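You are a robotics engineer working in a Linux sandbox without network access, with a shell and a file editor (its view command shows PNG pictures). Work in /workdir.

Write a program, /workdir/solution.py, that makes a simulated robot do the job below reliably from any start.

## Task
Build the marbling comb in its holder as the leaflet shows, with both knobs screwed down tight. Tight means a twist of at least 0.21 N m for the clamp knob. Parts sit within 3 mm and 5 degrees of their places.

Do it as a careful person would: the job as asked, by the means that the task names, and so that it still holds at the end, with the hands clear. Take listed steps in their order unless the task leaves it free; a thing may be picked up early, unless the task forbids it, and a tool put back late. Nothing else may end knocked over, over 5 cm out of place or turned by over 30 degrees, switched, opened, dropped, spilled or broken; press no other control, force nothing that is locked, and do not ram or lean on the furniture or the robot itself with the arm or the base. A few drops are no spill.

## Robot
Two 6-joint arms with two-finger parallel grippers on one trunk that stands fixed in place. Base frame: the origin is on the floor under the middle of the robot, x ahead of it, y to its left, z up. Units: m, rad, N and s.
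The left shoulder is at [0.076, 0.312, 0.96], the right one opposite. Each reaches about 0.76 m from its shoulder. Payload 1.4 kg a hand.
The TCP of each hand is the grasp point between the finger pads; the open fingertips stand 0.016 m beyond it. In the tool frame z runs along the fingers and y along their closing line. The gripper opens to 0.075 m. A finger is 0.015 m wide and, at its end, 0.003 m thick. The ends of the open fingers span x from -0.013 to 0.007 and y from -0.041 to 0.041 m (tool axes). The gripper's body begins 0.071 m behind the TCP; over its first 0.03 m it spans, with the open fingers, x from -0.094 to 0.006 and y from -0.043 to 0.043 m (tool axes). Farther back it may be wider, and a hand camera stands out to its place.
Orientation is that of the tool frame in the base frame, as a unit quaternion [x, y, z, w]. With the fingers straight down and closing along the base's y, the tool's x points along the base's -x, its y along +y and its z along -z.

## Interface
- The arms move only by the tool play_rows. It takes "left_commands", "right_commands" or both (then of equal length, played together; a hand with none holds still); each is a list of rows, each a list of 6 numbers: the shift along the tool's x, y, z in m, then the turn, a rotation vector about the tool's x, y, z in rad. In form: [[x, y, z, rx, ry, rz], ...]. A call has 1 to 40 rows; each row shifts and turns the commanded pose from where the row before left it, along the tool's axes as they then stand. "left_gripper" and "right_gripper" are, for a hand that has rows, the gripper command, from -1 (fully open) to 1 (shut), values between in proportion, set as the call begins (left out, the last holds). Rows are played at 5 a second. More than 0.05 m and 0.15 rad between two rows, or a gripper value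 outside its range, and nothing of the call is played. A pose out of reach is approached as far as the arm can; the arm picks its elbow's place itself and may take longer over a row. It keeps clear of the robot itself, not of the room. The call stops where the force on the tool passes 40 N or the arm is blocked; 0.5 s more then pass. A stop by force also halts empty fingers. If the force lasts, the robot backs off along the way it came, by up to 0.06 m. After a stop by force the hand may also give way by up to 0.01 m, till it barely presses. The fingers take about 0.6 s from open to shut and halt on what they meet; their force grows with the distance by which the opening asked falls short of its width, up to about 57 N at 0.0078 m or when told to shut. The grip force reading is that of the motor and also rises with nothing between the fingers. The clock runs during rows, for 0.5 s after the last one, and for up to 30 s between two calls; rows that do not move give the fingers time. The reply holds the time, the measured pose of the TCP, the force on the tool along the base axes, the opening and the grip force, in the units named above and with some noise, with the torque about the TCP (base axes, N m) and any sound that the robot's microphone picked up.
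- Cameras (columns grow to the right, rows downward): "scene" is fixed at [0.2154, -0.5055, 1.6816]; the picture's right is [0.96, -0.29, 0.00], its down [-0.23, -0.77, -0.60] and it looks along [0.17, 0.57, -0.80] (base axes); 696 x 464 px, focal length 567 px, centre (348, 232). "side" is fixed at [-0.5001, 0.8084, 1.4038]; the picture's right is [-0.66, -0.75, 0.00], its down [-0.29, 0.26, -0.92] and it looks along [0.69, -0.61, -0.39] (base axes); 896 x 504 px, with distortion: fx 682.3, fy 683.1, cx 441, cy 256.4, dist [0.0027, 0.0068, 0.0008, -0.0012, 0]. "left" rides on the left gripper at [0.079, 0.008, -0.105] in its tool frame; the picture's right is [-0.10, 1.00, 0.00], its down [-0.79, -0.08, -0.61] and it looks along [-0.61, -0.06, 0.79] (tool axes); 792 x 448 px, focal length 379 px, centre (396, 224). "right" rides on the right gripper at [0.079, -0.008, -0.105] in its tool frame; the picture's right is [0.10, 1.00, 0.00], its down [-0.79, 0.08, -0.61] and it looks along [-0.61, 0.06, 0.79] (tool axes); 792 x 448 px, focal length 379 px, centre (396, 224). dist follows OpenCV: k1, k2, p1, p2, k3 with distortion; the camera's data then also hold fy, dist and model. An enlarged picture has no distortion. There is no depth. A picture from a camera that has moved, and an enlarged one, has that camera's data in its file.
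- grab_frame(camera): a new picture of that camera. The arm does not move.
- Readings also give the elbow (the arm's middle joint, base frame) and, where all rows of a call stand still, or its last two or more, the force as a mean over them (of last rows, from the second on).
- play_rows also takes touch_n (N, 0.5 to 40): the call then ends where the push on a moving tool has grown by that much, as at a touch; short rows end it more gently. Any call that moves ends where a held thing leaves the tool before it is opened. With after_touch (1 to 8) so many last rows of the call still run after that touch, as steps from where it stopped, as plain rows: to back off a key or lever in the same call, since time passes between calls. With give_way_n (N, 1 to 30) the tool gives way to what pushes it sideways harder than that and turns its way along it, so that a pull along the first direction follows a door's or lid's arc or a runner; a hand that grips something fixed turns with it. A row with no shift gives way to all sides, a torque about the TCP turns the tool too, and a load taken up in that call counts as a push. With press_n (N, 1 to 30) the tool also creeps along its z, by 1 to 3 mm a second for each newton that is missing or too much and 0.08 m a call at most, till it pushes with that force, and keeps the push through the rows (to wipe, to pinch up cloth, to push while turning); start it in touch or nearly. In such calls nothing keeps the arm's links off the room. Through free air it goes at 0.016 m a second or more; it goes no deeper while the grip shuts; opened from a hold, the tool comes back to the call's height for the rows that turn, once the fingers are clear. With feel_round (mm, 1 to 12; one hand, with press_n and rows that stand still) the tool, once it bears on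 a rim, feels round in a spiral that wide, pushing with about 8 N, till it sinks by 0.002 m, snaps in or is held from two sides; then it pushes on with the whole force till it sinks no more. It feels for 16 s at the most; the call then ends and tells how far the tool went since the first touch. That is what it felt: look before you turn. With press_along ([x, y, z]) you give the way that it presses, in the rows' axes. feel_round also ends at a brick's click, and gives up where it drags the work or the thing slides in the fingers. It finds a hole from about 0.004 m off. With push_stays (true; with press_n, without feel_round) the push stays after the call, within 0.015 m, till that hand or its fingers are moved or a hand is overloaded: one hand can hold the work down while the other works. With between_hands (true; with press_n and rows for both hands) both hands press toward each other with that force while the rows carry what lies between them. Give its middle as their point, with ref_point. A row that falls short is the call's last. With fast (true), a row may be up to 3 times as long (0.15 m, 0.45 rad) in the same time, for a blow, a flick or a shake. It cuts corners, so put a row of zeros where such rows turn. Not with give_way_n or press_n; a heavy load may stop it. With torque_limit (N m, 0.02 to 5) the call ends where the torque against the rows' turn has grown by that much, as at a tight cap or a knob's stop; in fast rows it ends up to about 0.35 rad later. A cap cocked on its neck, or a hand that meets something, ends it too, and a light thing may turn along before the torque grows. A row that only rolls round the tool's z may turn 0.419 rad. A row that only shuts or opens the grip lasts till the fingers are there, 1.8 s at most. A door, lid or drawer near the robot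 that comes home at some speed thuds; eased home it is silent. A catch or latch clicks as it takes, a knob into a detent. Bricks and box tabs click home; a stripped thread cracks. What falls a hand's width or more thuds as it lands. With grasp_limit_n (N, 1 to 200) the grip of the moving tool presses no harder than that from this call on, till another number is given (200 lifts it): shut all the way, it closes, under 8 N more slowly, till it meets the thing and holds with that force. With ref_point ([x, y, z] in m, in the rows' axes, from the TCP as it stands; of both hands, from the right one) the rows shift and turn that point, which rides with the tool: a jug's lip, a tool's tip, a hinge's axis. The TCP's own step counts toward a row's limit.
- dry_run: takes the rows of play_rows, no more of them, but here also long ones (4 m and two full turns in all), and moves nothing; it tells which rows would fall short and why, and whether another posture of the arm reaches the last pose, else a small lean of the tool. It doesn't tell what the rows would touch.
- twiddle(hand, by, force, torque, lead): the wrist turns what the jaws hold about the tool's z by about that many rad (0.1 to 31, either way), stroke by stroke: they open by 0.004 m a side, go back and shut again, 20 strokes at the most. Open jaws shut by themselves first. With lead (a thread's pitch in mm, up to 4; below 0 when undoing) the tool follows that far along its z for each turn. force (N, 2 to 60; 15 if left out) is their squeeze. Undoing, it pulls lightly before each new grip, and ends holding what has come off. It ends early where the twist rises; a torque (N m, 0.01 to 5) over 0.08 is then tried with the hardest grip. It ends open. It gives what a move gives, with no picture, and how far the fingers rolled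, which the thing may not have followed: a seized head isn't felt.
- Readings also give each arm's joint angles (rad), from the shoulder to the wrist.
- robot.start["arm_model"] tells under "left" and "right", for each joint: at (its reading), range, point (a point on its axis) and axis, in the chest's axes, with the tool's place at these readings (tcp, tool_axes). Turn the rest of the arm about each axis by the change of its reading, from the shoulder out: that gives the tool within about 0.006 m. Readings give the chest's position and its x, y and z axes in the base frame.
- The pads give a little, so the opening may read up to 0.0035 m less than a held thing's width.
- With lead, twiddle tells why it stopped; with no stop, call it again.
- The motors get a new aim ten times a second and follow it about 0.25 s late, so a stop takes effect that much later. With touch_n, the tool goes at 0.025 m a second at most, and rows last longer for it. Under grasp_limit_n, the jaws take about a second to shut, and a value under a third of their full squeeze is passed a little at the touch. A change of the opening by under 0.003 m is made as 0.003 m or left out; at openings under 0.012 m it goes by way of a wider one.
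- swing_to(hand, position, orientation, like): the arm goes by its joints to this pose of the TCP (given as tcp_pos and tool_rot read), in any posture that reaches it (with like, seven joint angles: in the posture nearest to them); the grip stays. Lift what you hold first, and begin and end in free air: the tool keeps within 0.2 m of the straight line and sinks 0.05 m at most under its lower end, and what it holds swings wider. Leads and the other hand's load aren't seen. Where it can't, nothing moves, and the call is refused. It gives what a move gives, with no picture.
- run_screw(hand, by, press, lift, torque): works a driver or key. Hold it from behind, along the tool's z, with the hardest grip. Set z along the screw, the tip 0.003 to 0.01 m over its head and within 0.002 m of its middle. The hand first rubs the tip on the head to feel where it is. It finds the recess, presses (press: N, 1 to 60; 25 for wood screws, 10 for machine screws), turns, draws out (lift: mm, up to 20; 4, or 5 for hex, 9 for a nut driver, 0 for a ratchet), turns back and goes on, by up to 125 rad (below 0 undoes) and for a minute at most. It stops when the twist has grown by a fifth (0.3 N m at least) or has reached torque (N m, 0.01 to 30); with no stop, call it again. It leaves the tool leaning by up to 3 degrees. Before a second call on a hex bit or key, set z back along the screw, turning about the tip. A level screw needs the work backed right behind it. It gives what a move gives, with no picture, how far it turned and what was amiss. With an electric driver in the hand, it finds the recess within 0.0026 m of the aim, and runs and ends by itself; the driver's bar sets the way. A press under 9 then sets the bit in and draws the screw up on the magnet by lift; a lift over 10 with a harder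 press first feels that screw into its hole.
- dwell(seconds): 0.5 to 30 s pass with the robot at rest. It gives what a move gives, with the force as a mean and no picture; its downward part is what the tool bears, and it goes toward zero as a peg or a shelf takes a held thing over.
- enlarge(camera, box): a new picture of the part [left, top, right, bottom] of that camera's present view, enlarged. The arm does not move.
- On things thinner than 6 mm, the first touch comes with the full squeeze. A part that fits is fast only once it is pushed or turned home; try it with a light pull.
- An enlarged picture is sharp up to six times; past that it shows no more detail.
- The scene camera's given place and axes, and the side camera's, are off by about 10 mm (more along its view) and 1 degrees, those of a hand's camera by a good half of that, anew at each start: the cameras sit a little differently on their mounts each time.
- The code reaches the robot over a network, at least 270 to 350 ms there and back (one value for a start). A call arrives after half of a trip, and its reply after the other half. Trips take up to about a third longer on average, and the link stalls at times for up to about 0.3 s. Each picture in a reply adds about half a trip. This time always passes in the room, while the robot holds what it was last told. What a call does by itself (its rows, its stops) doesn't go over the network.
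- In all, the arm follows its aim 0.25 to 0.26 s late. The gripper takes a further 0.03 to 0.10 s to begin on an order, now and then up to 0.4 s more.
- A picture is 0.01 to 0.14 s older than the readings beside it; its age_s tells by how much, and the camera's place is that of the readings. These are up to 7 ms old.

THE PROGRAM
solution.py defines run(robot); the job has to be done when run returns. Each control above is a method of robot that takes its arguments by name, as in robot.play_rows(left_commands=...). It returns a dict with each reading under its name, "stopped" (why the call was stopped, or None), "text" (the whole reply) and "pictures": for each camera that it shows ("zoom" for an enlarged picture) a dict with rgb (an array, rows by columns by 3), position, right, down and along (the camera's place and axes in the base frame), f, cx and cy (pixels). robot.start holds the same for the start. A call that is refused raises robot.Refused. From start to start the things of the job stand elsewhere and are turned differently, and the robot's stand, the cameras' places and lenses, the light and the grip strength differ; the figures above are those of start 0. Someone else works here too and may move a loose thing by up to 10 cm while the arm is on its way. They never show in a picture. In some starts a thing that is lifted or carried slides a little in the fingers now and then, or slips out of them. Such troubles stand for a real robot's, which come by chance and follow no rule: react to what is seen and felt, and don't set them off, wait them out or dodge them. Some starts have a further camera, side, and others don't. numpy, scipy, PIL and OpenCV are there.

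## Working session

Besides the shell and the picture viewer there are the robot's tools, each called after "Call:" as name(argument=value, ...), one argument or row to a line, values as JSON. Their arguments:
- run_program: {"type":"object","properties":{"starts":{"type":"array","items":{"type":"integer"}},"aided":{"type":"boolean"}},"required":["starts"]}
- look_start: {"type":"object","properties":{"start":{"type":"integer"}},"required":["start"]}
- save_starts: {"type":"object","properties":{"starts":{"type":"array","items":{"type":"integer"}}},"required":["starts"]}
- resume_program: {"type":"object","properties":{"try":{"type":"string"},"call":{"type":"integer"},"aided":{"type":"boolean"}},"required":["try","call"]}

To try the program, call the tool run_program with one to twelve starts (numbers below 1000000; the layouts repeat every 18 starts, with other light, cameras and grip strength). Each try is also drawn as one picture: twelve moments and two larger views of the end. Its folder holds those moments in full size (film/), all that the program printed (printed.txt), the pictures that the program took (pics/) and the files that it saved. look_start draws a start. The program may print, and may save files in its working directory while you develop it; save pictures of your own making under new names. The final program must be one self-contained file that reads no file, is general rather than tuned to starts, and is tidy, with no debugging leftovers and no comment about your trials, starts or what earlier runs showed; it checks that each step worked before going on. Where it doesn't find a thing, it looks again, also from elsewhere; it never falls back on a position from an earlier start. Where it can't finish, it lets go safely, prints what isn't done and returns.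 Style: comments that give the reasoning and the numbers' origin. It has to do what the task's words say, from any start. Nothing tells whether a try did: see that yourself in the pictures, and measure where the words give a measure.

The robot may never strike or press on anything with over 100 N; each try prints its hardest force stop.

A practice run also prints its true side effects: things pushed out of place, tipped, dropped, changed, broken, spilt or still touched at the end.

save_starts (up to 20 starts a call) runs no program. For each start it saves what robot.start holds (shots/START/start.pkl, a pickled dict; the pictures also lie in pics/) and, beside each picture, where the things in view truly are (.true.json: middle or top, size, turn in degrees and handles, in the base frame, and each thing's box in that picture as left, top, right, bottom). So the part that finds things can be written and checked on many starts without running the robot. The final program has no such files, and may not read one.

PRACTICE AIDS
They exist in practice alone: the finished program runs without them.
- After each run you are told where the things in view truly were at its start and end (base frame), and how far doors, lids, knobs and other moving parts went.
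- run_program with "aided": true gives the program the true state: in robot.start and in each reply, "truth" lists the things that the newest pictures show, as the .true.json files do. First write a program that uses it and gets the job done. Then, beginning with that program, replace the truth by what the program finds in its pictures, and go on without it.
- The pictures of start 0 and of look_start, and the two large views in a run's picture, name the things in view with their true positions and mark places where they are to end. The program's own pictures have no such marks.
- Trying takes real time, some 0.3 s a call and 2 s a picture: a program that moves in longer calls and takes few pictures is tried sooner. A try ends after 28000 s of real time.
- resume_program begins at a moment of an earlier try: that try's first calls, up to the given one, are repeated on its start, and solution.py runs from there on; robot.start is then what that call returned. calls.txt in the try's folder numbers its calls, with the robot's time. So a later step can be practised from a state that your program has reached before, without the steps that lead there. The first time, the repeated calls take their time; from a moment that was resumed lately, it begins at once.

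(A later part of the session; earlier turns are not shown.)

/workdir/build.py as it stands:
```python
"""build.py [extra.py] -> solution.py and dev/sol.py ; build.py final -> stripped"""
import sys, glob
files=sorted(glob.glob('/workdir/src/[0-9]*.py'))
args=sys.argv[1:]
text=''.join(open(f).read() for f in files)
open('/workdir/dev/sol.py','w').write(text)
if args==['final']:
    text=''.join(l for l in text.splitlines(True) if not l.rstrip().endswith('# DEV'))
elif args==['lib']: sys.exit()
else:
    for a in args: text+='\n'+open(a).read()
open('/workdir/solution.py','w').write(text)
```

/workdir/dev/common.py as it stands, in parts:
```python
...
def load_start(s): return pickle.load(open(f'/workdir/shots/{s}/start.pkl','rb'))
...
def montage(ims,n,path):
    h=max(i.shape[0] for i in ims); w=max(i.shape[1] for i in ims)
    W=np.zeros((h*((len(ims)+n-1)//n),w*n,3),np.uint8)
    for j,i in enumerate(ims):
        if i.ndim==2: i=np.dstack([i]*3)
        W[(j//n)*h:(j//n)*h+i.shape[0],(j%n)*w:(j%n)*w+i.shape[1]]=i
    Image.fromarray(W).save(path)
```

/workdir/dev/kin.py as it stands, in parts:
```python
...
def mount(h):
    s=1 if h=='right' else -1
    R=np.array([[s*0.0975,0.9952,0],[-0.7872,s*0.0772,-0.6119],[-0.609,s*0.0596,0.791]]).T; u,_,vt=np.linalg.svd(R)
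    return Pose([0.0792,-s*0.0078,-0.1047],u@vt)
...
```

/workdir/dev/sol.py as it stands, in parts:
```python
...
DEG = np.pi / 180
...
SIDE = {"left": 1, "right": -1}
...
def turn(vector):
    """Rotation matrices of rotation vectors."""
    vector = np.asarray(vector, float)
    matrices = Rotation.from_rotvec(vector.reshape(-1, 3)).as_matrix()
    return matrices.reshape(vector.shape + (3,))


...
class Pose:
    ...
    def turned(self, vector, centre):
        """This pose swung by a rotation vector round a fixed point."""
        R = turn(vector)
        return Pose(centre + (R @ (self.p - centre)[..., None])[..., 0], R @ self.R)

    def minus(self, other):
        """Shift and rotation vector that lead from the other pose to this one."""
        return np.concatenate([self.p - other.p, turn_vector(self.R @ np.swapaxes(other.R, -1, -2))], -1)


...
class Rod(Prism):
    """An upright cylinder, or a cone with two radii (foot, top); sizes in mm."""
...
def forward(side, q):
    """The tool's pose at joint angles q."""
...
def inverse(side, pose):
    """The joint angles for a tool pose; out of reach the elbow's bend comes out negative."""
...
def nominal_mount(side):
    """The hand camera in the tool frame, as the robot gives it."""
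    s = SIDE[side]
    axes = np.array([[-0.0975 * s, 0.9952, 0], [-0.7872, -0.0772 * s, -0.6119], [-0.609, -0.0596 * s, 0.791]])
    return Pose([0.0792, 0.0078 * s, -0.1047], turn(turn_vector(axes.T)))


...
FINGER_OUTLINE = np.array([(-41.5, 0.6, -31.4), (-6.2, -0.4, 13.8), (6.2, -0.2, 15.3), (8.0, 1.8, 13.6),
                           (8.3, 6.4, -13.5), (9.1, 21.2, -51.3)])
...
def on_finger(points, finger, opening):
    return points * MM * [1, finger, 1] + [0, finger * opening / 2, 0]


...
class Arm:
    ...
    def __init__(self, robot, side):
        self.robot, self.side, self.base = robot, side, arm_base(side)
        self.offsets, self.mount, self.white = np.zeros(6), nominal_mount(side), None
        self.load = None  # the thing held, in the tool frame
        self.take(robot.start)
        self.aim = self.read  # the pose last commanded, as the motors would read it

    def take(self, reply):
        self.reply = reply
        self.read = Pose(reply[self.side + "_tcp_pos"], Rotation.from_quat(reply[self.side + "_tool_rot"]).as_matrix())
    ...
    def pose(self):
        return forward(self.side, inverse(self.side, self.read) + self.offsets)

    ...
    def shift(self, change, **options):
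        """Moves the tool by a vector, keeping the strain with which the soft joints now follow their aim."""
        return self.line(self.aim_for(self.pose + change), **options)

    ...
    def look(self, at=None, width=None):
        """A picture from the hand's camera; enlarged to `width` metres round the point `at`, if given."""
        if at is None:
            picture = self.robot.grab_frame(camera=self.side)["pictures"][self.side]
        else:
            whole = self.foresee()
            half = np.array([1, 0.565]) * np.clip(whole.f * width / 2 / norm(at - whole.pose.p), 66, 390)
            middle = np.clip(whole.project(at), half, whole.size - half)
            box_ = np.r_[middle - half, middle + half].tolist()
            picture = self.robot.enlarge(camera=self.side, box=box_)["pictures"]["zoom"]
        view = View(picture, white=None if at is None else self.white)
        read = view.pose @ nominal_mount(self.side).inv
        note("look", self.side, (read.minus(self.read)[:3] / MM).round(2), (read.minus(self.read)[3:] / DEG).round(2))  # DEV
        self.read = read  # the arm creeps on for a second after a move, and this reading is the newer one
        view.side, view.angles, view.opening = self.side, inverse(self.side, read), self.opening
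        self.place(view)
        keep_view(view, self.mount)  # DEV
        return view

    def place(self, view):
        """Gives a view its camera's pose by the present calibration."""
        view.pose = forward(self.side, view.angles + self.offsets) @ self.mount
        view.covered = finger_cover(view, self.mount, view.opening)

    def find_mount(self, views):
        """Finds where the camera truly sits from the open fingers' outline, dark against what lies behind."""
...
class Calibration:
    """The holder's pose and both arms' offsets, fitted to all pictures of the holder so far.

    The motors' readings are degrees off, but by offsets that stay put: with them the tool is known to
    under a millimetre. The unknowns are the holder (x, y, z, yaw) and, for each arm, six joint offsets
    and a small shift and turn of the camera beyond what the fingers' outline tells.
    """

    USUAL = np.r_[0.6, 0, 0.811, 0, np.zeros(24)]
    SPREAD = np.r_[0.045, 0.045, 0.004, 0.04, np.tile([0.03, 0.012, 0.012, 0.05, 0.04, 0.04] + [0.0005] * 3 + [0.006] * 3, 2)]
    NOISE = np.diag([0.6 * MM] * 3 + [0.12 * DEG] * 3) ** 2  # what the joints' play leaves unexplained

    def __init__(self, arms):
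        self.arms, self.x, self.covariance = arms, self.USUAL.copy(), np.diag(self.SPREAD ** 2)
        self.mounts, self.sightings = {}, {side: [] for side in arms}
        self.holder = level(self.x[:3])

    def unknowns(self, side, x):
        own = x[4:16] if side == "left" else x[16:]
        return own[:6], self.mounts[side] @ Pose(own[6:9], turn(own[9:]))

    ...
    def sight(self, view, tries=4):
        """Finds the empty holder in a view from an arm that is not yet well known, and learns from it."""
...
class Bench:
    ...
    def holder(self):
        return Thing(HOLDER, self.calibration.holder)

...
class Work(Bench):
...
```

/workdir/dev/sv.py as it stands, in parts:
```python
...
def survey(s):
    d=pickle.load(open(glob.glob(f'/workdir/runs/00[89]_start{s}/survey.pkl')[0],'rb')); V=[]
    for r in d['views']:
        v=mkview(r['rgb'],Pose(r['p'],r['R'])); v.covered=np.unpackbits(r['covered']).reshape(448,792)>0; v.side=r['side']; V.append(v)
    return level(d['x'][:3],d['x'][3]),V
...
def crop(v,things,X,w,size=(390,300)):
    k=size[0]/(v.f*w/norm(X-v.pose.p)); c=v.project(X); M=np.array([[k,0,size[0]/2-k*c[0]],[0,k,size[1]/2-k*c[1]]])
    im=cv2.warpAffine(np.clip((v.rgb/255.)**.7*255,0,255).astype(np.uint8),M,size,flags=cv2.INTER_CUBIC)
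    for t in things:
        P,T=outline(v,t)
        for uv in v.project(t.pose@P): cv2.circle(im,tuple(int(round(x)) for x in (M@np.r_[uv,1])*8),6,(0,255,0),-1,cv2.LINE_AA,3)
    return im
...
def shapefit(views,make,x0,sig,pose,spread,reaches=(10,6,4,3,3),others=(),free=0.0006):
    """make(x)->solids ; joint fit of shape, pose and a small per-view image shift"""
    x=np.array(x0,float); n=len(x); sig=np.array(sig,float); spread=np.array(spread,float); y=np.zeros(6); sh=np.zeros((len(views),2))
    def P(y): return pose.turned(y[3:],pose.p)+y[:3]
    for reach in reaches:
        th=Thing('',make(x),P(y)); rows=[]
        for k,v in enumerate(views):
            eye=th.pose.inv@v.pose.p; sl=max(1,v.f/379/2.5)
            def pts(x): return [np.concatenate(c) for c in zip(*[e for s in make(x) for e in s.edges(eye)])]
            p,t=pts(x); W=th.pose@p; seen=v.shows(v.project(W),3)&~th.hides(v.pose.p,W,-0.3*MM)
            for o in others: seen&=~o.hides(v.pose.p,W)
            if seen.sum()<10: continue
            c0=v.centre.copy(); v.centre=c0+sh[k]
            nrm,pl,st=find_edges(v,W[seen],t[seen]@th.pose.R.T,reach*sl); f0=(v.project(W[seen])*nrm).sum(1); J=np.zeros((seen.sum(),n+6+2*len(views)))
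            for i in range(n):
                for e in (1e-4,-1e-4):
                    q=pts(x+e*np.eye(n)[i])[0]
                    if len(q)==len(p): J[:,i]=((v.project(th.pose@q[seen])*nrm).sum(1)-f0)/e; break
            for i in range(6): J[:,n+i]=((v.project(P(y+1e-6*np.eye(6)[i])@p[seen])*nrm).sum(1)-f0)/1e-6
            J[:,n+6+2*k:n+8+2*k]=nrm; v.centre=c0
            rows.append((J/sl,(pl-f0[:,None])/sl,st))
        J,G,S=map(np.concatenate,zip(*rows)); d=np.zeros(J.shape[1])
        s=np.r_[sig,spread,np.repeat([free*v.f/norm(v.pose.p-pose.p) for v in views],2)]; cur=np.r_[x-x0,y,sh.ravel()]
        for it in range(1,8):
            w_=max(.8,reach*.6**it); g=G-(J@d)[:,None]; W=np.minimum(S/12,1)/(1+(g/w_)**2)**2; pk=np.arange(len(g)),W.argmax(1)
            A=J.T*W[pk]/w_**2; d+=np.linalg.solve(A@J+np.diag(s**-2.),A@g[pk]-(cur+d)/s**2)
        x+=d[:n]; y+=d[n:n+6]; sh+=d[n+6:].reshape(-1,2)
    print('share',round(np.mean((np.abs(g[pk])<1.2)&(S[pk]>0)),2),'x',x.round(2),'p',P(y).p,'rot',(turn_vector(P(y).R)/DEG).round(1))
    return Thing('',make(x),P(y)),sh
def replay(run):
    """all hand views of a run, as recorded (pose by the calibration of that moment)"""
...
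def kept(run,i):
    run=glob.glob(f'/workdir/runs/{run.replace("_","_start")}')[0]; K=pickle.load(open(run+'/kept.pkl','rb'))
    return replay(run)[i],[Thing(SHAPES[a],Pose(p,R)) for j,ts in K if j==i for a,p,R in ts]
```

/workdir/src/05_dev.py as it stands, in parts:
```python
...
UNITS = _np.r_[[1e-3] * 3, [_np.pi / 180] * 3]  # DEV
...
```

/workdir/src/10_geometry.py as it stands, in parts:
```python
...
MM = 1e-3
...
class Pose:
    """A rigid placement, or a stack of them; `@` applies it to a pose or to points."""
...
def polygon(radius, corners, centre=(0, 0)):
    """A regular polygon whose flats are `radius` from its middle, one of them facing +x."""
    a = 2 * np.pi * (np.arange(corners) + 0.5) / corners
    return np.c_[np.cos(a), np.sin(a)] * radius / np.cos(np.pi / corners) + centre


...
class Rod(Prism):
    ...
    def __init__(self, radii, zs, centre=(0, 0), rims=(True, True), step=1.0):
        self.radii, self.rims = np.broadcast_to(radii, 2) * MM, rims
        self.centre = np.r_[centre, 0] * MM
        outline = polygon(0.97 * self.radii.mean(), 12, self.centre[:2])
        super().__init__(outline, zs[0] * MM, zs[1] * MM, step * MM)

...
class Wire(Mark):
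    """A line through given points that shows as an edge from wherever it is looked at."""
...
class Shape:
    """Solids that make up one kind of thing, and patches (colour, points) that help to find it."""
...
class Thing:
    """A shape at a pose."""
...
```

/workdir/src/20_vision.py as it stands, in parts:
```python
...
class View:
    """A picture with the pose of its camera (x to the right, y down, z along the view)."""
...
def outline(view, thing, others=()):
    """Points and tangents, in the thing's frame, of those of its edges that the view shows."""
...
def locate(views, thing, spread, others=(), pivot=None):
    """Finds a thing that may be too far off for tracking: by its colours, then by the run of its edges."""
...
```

View /workdir/v/k.png

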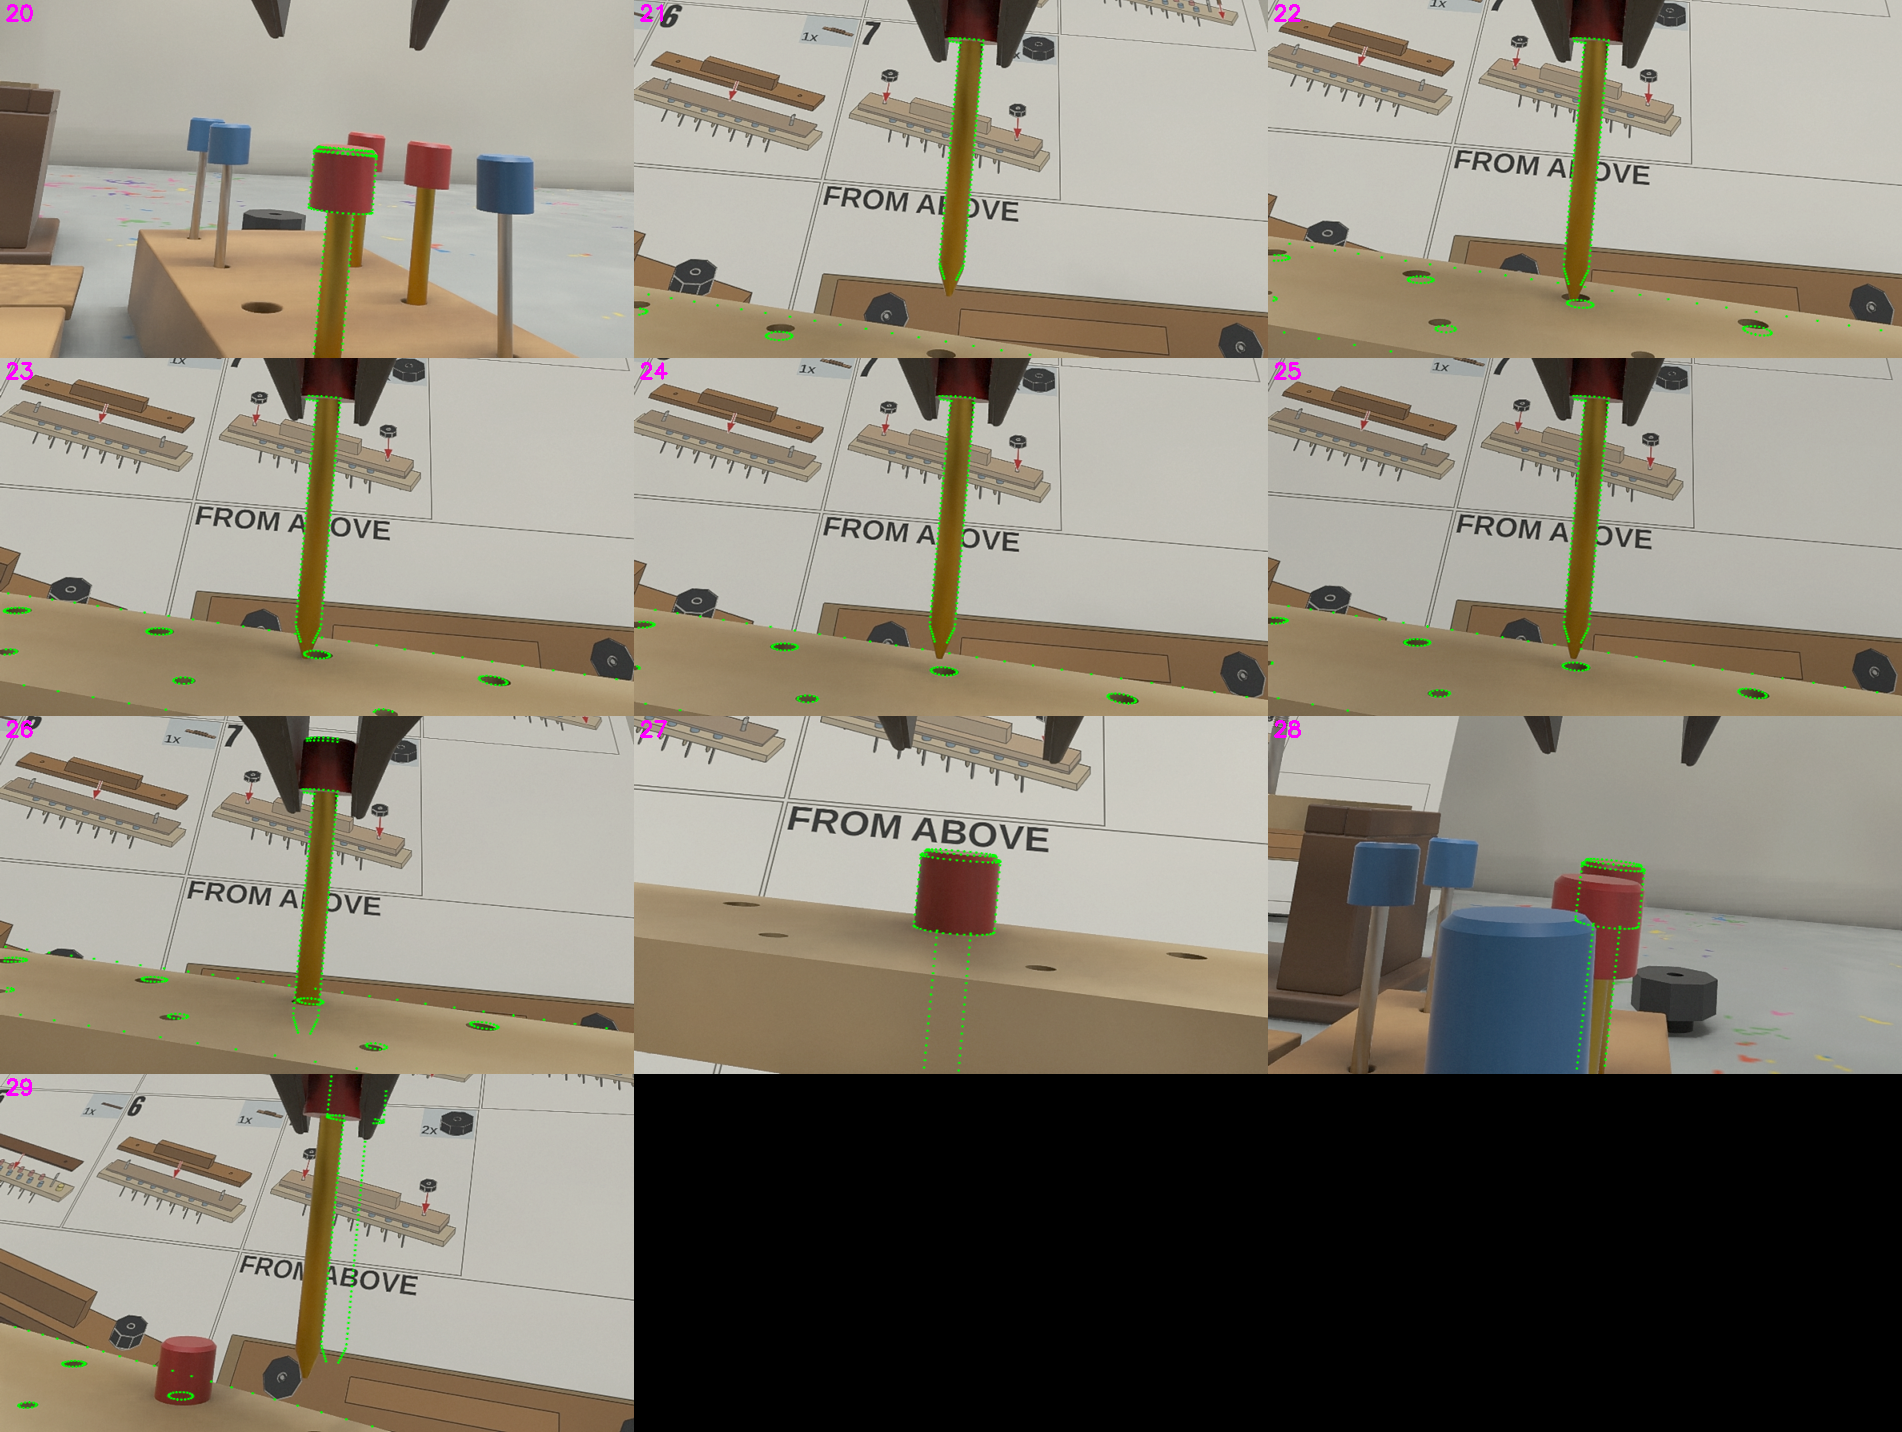

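```bash
cd /workdir/dev && cat > t28.py <<'E'
from sv import *
v,T=kept('014_12',25); pin=T[0]; 
v2,T2=kept('014_12',26)
ims=[crop(v,[],pin.pose@pin.shape.tip,.02,(500,500))[::-1,::-1],crop(v,[pin],pin.pose@pin.shape.tip,.02,(500,500))[::-1,::-1],crop(v2,[T2[0]],T2[0].pose.p,.03,(500,500))[::-1,::-1]]
c=v2.covered; im=crop(v2,[],T2[0].pose.p,.03,(500,500)); v2.rgb=np.where(c[...,None],v2.rgb//2+100,v2.rgb).astype(np.uint8); ims.append(crop(v2,[],T2[0].pose.p,.03,(500,500))[::-1,::-1])
montage(ims,4,'/workdir/v/k.png'); print(v.f,v.size)
E
python t28.py
```

```text
833.8 [792 448]
```

View /workdir/v/k.png

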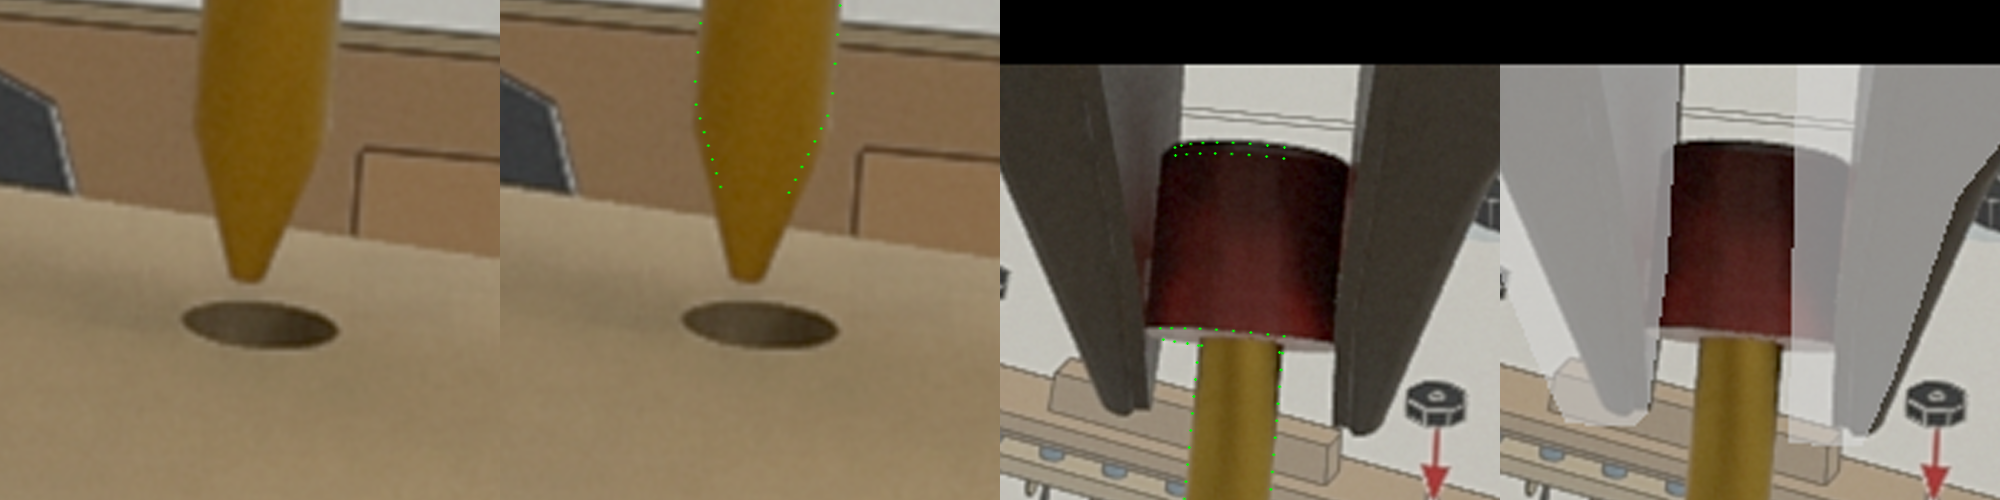

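```bash
cd /workdir && python - <<'E'
p='/workdir/src/10_geometry.py'; s=open(p).read()
s=s.replace("polygon(0.97 * self.radii.mean(), 12, self.centre[:2])","polygon(0.97 * self.radii.min(), 12, self.centre[:2])")
open(p,'w').write(s)
E
python build.py lib; cd dev && cat > t28.py <<'E'
from sv import *
for run in ('014_12','014_9','014_0'):
    L=replay(glob.glob('/workdir/runs/'+run.replace('_','_start'))[0]); print(run,len(L))
    for i in [10,11,13,15,17,19]+list(range(20,len(L))):
        v=L[i]; v.pose=v.mount; v.covered[:]=False; out=[]
        for s in (-1,1):
            th=Thing(Shape('f',[Wire(on_finger(FINGER_OUTLINE,s,v.opening)[::s],.5*MM)]),Pose())
            if len(outline(v,th)[0])<15: continue
            f=locate([v],th,[.5*MM,1.2*MM,.3*MM,1e-4,1e-4,1e-4]); out.append(f'{f.share:.2f} {(f.pose.p/MM).round(1)}')
        print(i,v.side,round(v.f),round(v.opening/MM,1),*out)
E
python t28.py 2>&1 | head -60
```

```text
014_12 31
10 right 379 75.0 0.98 [3.3 2.7 1.9] 0.95 [3.1 0.7 1.2]
11 right 379 0.0 0.60 [3.5 1.7 0.7] 0.71 [-0.6 -0.1  0.4]
13 right 379 0.0 0.79 [1.  0.  0.2] 0.60 [-0.7  0.   0.4]
15 right 379 0.0 0.61 [3.2 0.6 0.6] 0.54 [-2.2  0.4 -0.2]
17 right 379 0.0 0.66 [2.9 0.3 0.6] 0.56 [-2.3  0.  -0.2]
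19 right 379 0.0 0.67 [2.8 0.3 0.5] 0.66 [-2.2 -0.1 -0.3]
20 right 869 26.0 0.73 [-0.2 -2.2 -0.1] 0.83 [-0.  -1.3  0. ]
21 right 820 10.8 0.74 [ 2.3 -1.6  0.3] 0.83 [-0.3 -0.8 -0.1]
22 right 836 10.8 0.63 [-0.1 -2.4 -0.2] 0.68 [-0.4 -0.8 -0.1]
23 right 835 10.8 0.82 [ 2.3 -1.6  0.3] 0.71 [-0.3 -0.8 -0. ]
24 right 834 10.8 0.74 [ 2.2 -1.6  0.3] 0.68 [-0.3 -0.8 -0. ]
25 right 834 10.8 0.77 [ 2.2 -1.6  0.2] 0.70 [-0.3 -0.8 -0.1]
26 right 827 10.8 0.57 [ 0.9 -1.6  0. ] 0.69 [-0.1 -0.9 -0.3]
27 right 1131 20.9 0.84 [ 0.9 -1.8  0.2] 0.79 [ 0.1 -1.3  0. ]
28 right 871 25.8 0.71 [-0.2 -2.2 -0.1] 0.82 [ 0.  -1.2 -0. ]
29 right 818 10.8 0.76 [ 2.1 -1.7  0.2] 0.63 [-0.3 -0.8 -0.1]
30 right 821 10.8 0.75 [ 2.  -1.7  0.4] 0.67 [-0.4 -0.8 -0.1]
014_9 26
10 right 379 75.0 1.00 [-0.6 -1.4  0.6] 0.99 [-0.6 -2.7  0.1]
11 right 379 0.0 0.87 [ 2.   0.9 -0. ] 0.72 [-0.4  0.   0.4]
13 right 379 0.0 0.84 [ 1.4  1.  -0. ] 0.76 [-0.8  0.   0.3]
15 right 379 0.0 0.84 [ 1.6  0.6 -0.2] 0.74 [-0.4 -0.2  0.2]
17 right 379 0.0 0.83 [ 1.6  0.5 -0.1] 0.70 [-0.6 -0.3  0.3]
19 right 379 0.0 0.84 [ 1.4  0.5 -0.2] 0.75 [-0.5 -0.4  0.3]
20 right 852 26.0 0.80 [-0.3 -0.7 -0.2] 0.92 [ 0.   0.3 -0.1]
21 right 812 11.0 0.84 [ 1.7 -0.2  0.3] 0.80 [-1.4  1.2 -0.2]
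22 right 795 11.0 0.85 [ 1.7 -0.2  0.3] 0.81 [-1.3  1.2 -0. ]
23 right 792 11.0 0.84 [ 1.7 -0.2  0.2] 0.68 [-0.5  0.8  0.1]
24 right 792 11.0 0.89 [ 1.8 -0.2  0.2] 0.85 [-1.4  1.2  0. ]
25 right 769 11.0 0.85 [ 1.7 -0.2  0.1] 0.85 [-1.4  1.2  0. ]
014_0 23
10 right 379 74.9 0.76 [-2.6  5.1  0.2] 0.96 [-3.7  1.2 -0.7]
11 right 379 0.0 0.77 [1.5 0.3 0.1] 0.51 [-1.9  1.1 -0.1]
13 right 379 0.0 0.62 [3.9 1.8 0.9] 0.69 [-0.6 -0.6  0.3]
15 right 379 0.0 0.72 [ 1.2 -0.3  0. ] 0.68 [-0.4 -1.   0.4]
17 right 379 0.0 0.65 [3.8 1.2 0.9] 0.57 [-2.9  1.  -0.6]
19 right 379 0.0 0.67 [3.8 1.2 0.9] 0.65 [-2.8  1.  -0.6]
20 right 884 26.0 0.65 [-0.2 -1.7 -0.3]
21 right 852 10.9 0.70 [ 2.9 -0.9  0.5] 0.70 [-0.5 -0.3 -0.1]
22 right 828 10.9 0.64 [ 2.6 -1.   0.4] 0.80 [ 0.3 -0.7  0.1]
```

```bash
cd /workdir; grep -n '^look' runs/014_start12/log.txt | tail -13 | head -6; ls runs/014_start12/pics | tail -26 | head -8; cat runs/014_start12/pics/$(ls runs/014_start12/pics | grep json | tail -12 | head -1); echo;  cat runs/014_start12/pics/$(ls runs/014_start12/pics | grep json | tail -11 | head -1); grep -n enlarge runs/014_start12/calls.txt | head -2;  cd dev; python -c "
from sv import *
for r in ('12','9','0'):
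  L=replay('/workdir/runs/014_start'+r)
  for i in (11,18,19,20): print(L[i].mount.minus(nominal_mount('right'))/UNITS)
"
```

```text
76:look right [0.02 0.7  0.24] [ 0.1  -0.07  0.09]
80:look right [0.24 1.13 0.31] [-0.07  0.01 -0.03]
106:look right [0.06 0.86 0.04] [0.01 0.01 0.08]
120:look right [-0.11  0.85  0.37] [-0.02  0.03  0.06]
129:look right [-0.11  1.06  0.56] [-0.02 -0.04  0.08]
141:look right [-0.18  1.    0.26] [-0.03 -0.05  0.03]
050_right.json
050_right.png
052_right.json
052_right.png
055_zoom.json
055_zoom.png
065_zoom.json
065_zoom.png
{"position": [0.1196, -0.043, 1.0111], "right": [-0.0253, 0.9981, 0.0577], "down": [0.4941, -0.0377, 0.8686], "along": [0.8691, 0.0505, -0.4921], "f": 379.3, "cx": 396.0, "cy": 224.0, "age_s": 0.097}
{"position": [0.3182, -0.2743, 0.8152], "right": [0.3504, 0.9322, -0.091], "down": [-0.2273, 0.1789, 0.9573], "along": [0.9086, -0.3146, 0.2746], "f": 868.8, "cx": 342.4, "cy": 513.0, "age_s": 0.113}43:43 113.0 s enlarge
51:51 127.5 s enlarge
[-1.2079 -1.5141 -5.0637  0.281  -0.0009 -0.0373]
[-0.9336 -1.9096 -4.9973  0.4212 -0.238   0.3841]
[-0.9949 -1.9067 -5.1399  0.4899 -0.2464  0.3882]
[-1.0377 -1.8873 -5.1666  0.5263 -0.254   0.377 ]
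[ 1.7837  1.8568 -2.5816  0.0763  0.0853 -0.1047]
[ 1.7699  1.6736 -2.5676  0.0246 -0.0625  0.0442]
[ 1.7699  1.6736 -2.5676  0.0246 -0.0625  0.0442]
[ 1.8655  1.7356 -2.7411 -0.0109 -0.082  -0.0223]
[ 7.2796 -2.6035 -6.5531  0.6364  0.1072 -0.1191]
[ 7.7346 -2.872  -6.5204  0.7286 -0.2436  0.1484]
[ 7.7346 -2.872  -6.5204  0.7286 -0.2436  0.1484]
[ 7.6004 -2.8577 -6.502   0.7892 -0.2099  0.1454]
```

```bash
cd /workdir; for s in 12 9 0; do grep '^look right' runs/014_start$s/log.txt | awk '{gsub(/[][]/,""); printf "%s,%s,%s  ", $3,$4,$5}'; echo; done; cd dev; python -c "
from sv import *
L=replay('/workdir/runs/014_start12'); ims=[]
for i in (19,20,27):
  v=L[i]; v.pose=v.mount; v.covered[:]=False
  T=[Thing(Shape('f',[Wire(on_finger(FINGER_OUTLINE,s,v.opening)[::s],1*MM)]),Pose()) for s in (-1,1)]
  ims.append(crop(v,T,np.array([0,0,.008]),.05,(600,400)))
montage(ims,3,'/workdir/v/k.png')
"
```

```text
-0.08,1.04,0.62  -0.04,0.99,0.29  -0.42,0.58,0.07  -0.12,1.,0.24  -0.06,0.73,0.4  -0.25,1.07,0.28  0.18,1.08,0.63  -0.22,0.9,0.47  0.02,0.7,0.24  0.24,1.13,0.31  0.06,0.86,0.04  -0.11,0.85,0.37  -0.11,1.06,0.56  -0.18,1.,0.26  -0.07,0.79,0.28  0.11,0.67,0.17  -0.08,0.79,0.33  0.24,0.88,-0.  -0.08,0.88,0.32  0.14,0.74,0.16  -0.26,0.75,0.27  
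-0.87,-0.15,0.7  -0.92,-0.25,0.09  -0.78,0.01,0.24  -1.03,-0.31,0.36  -1.22,0.05,0.19  -1.03,-0.2,0.4  -0.92,0.43,0.18  -1.1,-0.31,-0.  -1.56,0.55,0.21  -1.06,-0.11,0.4  -1.16,-0.24,0.29  -1.1,-0.12,0.46  -0.96,-0.18,0.45  -0.97,-0.48,0.33  -0.67,-0.12,-0.02  -0.9,0.19,0.27  
0.45,0.3,0.53  0.24,-0.01,0.34  0.61,0.36,0.33  0.47,-0.09,0.3  0.73,0.01,0.43  0.52,-0.37,0.26  0.56,0.2,0.07  0.76,-0.07,0.47  0.98,-0.63,-0.38  0.53,0.58,0.77  0.31,-0.22,0.27  0.36,-0.19,0.59  0.87,0.07,0.18  
```

View /workdir/v/k.png

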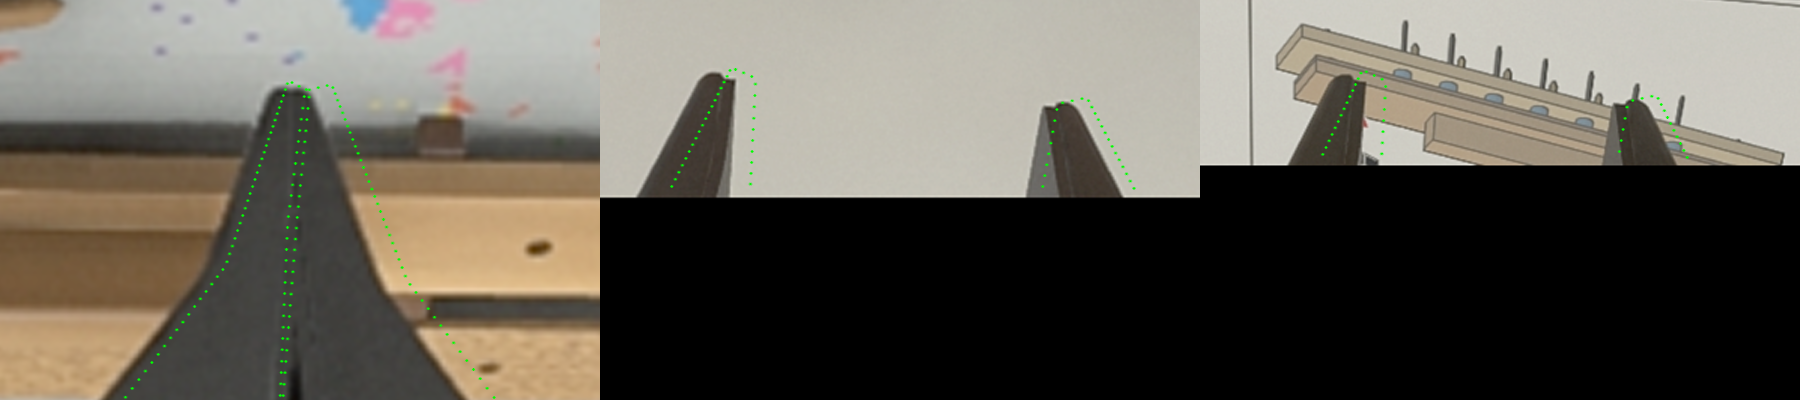

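```bash
cd /workdir/dev; cat > t28.py <<'E'
from sv import *
A=[];B=[]
for f in sorted(glob.glob('/workdir/shots/*/start.pkl'),key=lambda f:int(f.split('/')[-2])):
    s=pickle.load(open(f,'rb')); n=int(f.split('/')[-2])
    for h in SIDE:
        read=Pose(s[h+'_tcp_pos'],Rotation.from_quat(s[h+'_tool_rot']).as_matrix()); cam=View(s['pictures'][h]).pose@nominal_mount(h).inv
        am=s['arm_model'][h]; 
        a=np.array(s[h+'_joint angles']); q=inverse(h,cam)
        if n==0: print(a,q,inverse(h,read)); 
        if n in (0,9,12): print(n,h,(cam.minus(read)/UNITS).round(2))
        A.append(np.r_[a[[0,1,3,4,5,6]]-inverse(h,cam)]); B.append(np.r_[a[[0,1,3,4,5,6]]-inverse(h,read)])
print(np.std(A,0),np.mean(A,0)); print(np.std(B,0),np.mean(B,0))
E
python t28.py
```

```text
[-0.663  0.077  0.     1.6    1.457  1.58  -0.66 ] [0.6636 0.0757 1.3638 1.6944 0.0102 0.6612] [0.6645 0.077  1.3607 1.6977 0.0079 0.6605]
0 left [-0.    0.24 -0.4   0.16  0.01 -0.09]
[-0.499  0.093  0.     1.585  1.459  1.578 -0.503] [-0.4985  0.095   1.3408  1.7022 -0.005  -0.5007] [-0.4991  0.0936  1.3446  1.6996 -0.007  -0.5031]
0 right [ 0.46  0.44  0.52  0.11 -0.04 -0.1 ]
9 left [ 0.06 -0.01 -0.89  0.07  0.09 -0.07]
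9 right [-1.24 -0.08  0.22  0.02  0.09 -0.08]
12 left [-0.31 -0.   -0.13 -0.01 -0.03 -0.  ]
12 right [0.04 0.92 0.24 0.   0.02 0.04]
[0.6885 0.002  0.0032 0.0019 0.0082 0.6855] [-0.52   -0.      0.24   -0.24    1.5778 -0.5173]
[0.6888 0.0007 0.0011 0.0009 0.008  0.6857] [-0.5202  0.0001  0.24   -0.2403  1.578  -0.5175]
```

```bash
cd /workdir && python - <<'E'
p='/workdir/src/30_arm.py'; s=open(p).read()
s=s.replace('''        self.aim = self.read  # the pose last commanded, as the motors would read it
''','''        self.aim = self.read  # the pose last commanded, as the motors would read it
        # The place given with a picture is about a millimetre off the motors' readings, by a steady shift.
        self.picture_shift = (View(robot.start["pictures"][side]).pose @ nominal_mount(side).inv).p - self.read.p
''')
s=s.replace("read = view.pose @ nominal_mount(self.side).inv\n","read = view.pose @ nominal_mount(self.side).inv + -self.picture_shift\n")
s=s.replace("return own[:6], self.mounts[side] @ Pose(own[6:9], turn(own[9:]))","return own[:6], self.mounts[side].turned(own[9:], np.zeros(3)) + own[6:9]")
s=s.replace("[0.0005] * 3 + [0.006] * 3","[0.0002] * 3 + [0.005] * 3")
s=s.replace("and a small shift and turn of the camera beyond what the fingers' outline tells.","and a small shift of the camera and turn round the TCP, of which the fingers' outline tells little.")
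open(p,'w').write(s)
E
python build.py lib; cd dev; cat > t28.py <<'E'
from sv import *
import sol
for s in (12,9,0):
  for fix in (0,1):
    L=replay(f'/workdir/runs/014_start{s}')
    class R: start=load_start(s)
    b=Work(R); cal=b.calibration; V=[L[i] for i in range(20)]; res=[]
    for v in V:
        a=b.arms[v.side]; v.angles=inverse(v.side,forward(v.side,v.angles)+-fix*a.picture_shift)
        if v.opening>.07: a.find_mount([v]); continue
        a.place(v); cal.sight(v,2)
    for side,seen in cal.sightings.items():
        a=b.arms[side]
        e=np.array([((cal.holder@Pose(p,Rm)@a.mount.inv).minus(forward(side,q+a.offsets)))/UNITS for q,p,Rm,w in seen]); res.append(e)
    print(s,fix,np.vstack(res).std(0).round(2),(cal.x[22:28]/UNITS).round(2),(cal.x[10:16]/UNITS).round(2),cal.x[:4])
E
python t28.py
```

```text
12 0 [1.29 1.54 1.27 0.13 0.15 0.14] [ 0.02 -0.23 -0.03  0.26 -0.23  0.4 ] [-0.02  0.15 -0.04  0.21 -0.25 -0.25] [ 0.676  -0.102   0.8093 -0.0536]
12 1 [1.24 1.16 1.23 0.12 0.16 0.13] [ 0.01 -0.19 -0.01  0.25 -0.22  0.34] [-0.02  0.14 -0.03  0.18 -0.25 -0.23] [ 0.6759 -0.1029  0.8093 -0.054 ]
9 0 [0.79 0.89 0.39 0.17 0.09 0.16] [ 0.   -0.03 -0.03 -0.1  -0.16  0.03] [-0.01  0.08 -0.03 -0.01 -0.34 -0.14] [ 0.6334  0.0684  0.808  -0.0208]
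9 1 [0.75 0.8  0.38 0.16 0.09 0.15] [ 0.   -0.03 -0.03 -0.1  -0.16  0.02] [-0.01  0.08 -0.03 -0.02 -0.35 -0.14] [ 0.6339  0.0696  0.8083 -0.0187]
0 0 [0.91 0.87 0.71 0.17 0.16 0.13] [ 0.03 -0.17 -0.01  0.13 -0.3   0.28] [-0.02  0.11 -0.06  0.07 -0.39 -0.15] [ 0.5672  0.0063  0.8113 -0.0527]
0 1 [0.77 0.87 0.65 0.17 0.16 0.14] [ 0.03 -0.17 -0.01  0.13 -0.29  0.27] [-0.02  0.11 -0.06  0.07 -0.4  -0.15] [ 0.5669  0.0056  0.8113 -0.0534]
```

```bash
cd /workdir/dev; python - <<'E'
s=open('sv.py').read()
s=s.replace("Thing('',make(x),P(y))","Thing(Shape('',make(x)),P(y))"); open('sv.py','w').write(s)
E
cat > t28.py <<'E'
from sv import *
def make(x):
    L,pt,tr,sh,hd=x; top=5.5; tip=top-L
    return [Rod(6,(top-hd,top-.8),step=.3),Rod((6,5.2),(top-.8,top),rims=(False,True),step=.3),Rod(sh,(tip+pt,top-hd),rims=(False,False)),Rod((tr,sh),(tip,tip+pt),rims=(True,False),step=.2)]
ims=[]
for run,i in (('014_12',23),('014_12',25),('014_12',26),('014_9',23),('014_9',24),('014_0',21)):
    v,T=kept(run,i); pin=T[0]
    v.covered=cv2.erode(v.covered.astype(np.uint8),np.ones((9,9),np.uint8))>0
    pin.shape=Shape('',pin.shape.solids)
    f=locate([v],pin,[1.5*MM]*3+[2*DEG]*2+[1e-4])
    t,_=shapefit([v],make,[61,6,.6,2.5,11],[.01 if i==26 else 1,1,.3,.1,.3],f.pose,[1*MM]*3+[.5*DEG]*2+[1e-4],reaches=(6,4,3,3),free=1e-6)
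    ims.append(crop(v,[t],t.pose@np.array([0,0,-.025]),.03,(300,720))[::-1,::-1])
montage(ims,6,'/workdir/v/k.png')
E
python t28.py
```

```text
share 0.87 x [60.89  4.99  0.59  2.48 11.  ] p [ 0.6895 -0.1196  0.8674] rot [-0.1  4.9  6.4]
share 0.95 x [61.72  4.86  0.77  2.51 10.94] p [ 0.6896 -0.1216  0.8697] rot [ 0.2 -0.3  6.2]
share 0.66 x [61.    6.34  0.56  2.52 10.99] p [ 0.689  -0.1213  0.8594] rot [ 0.5 -5.6  6.2]
share 0.99 x [61.02  5.3   0.5   2.47 11.  ] p [0.6504 0.0494 0.8674] rot [ 2.3 -5.2 40.6]
share 1.0 x [61.07  5.73  0.51  2.48 10.99] p [0.6503 0.0514 0.8685] rot [ 2.4 -5.2 41. ]
share 0.9 x [60.93  5.17  0.64  2.49 11.  ] p [ 0.5801 -0.0121  0.8792] rot [ 0.6 -1.3 38.9]
```

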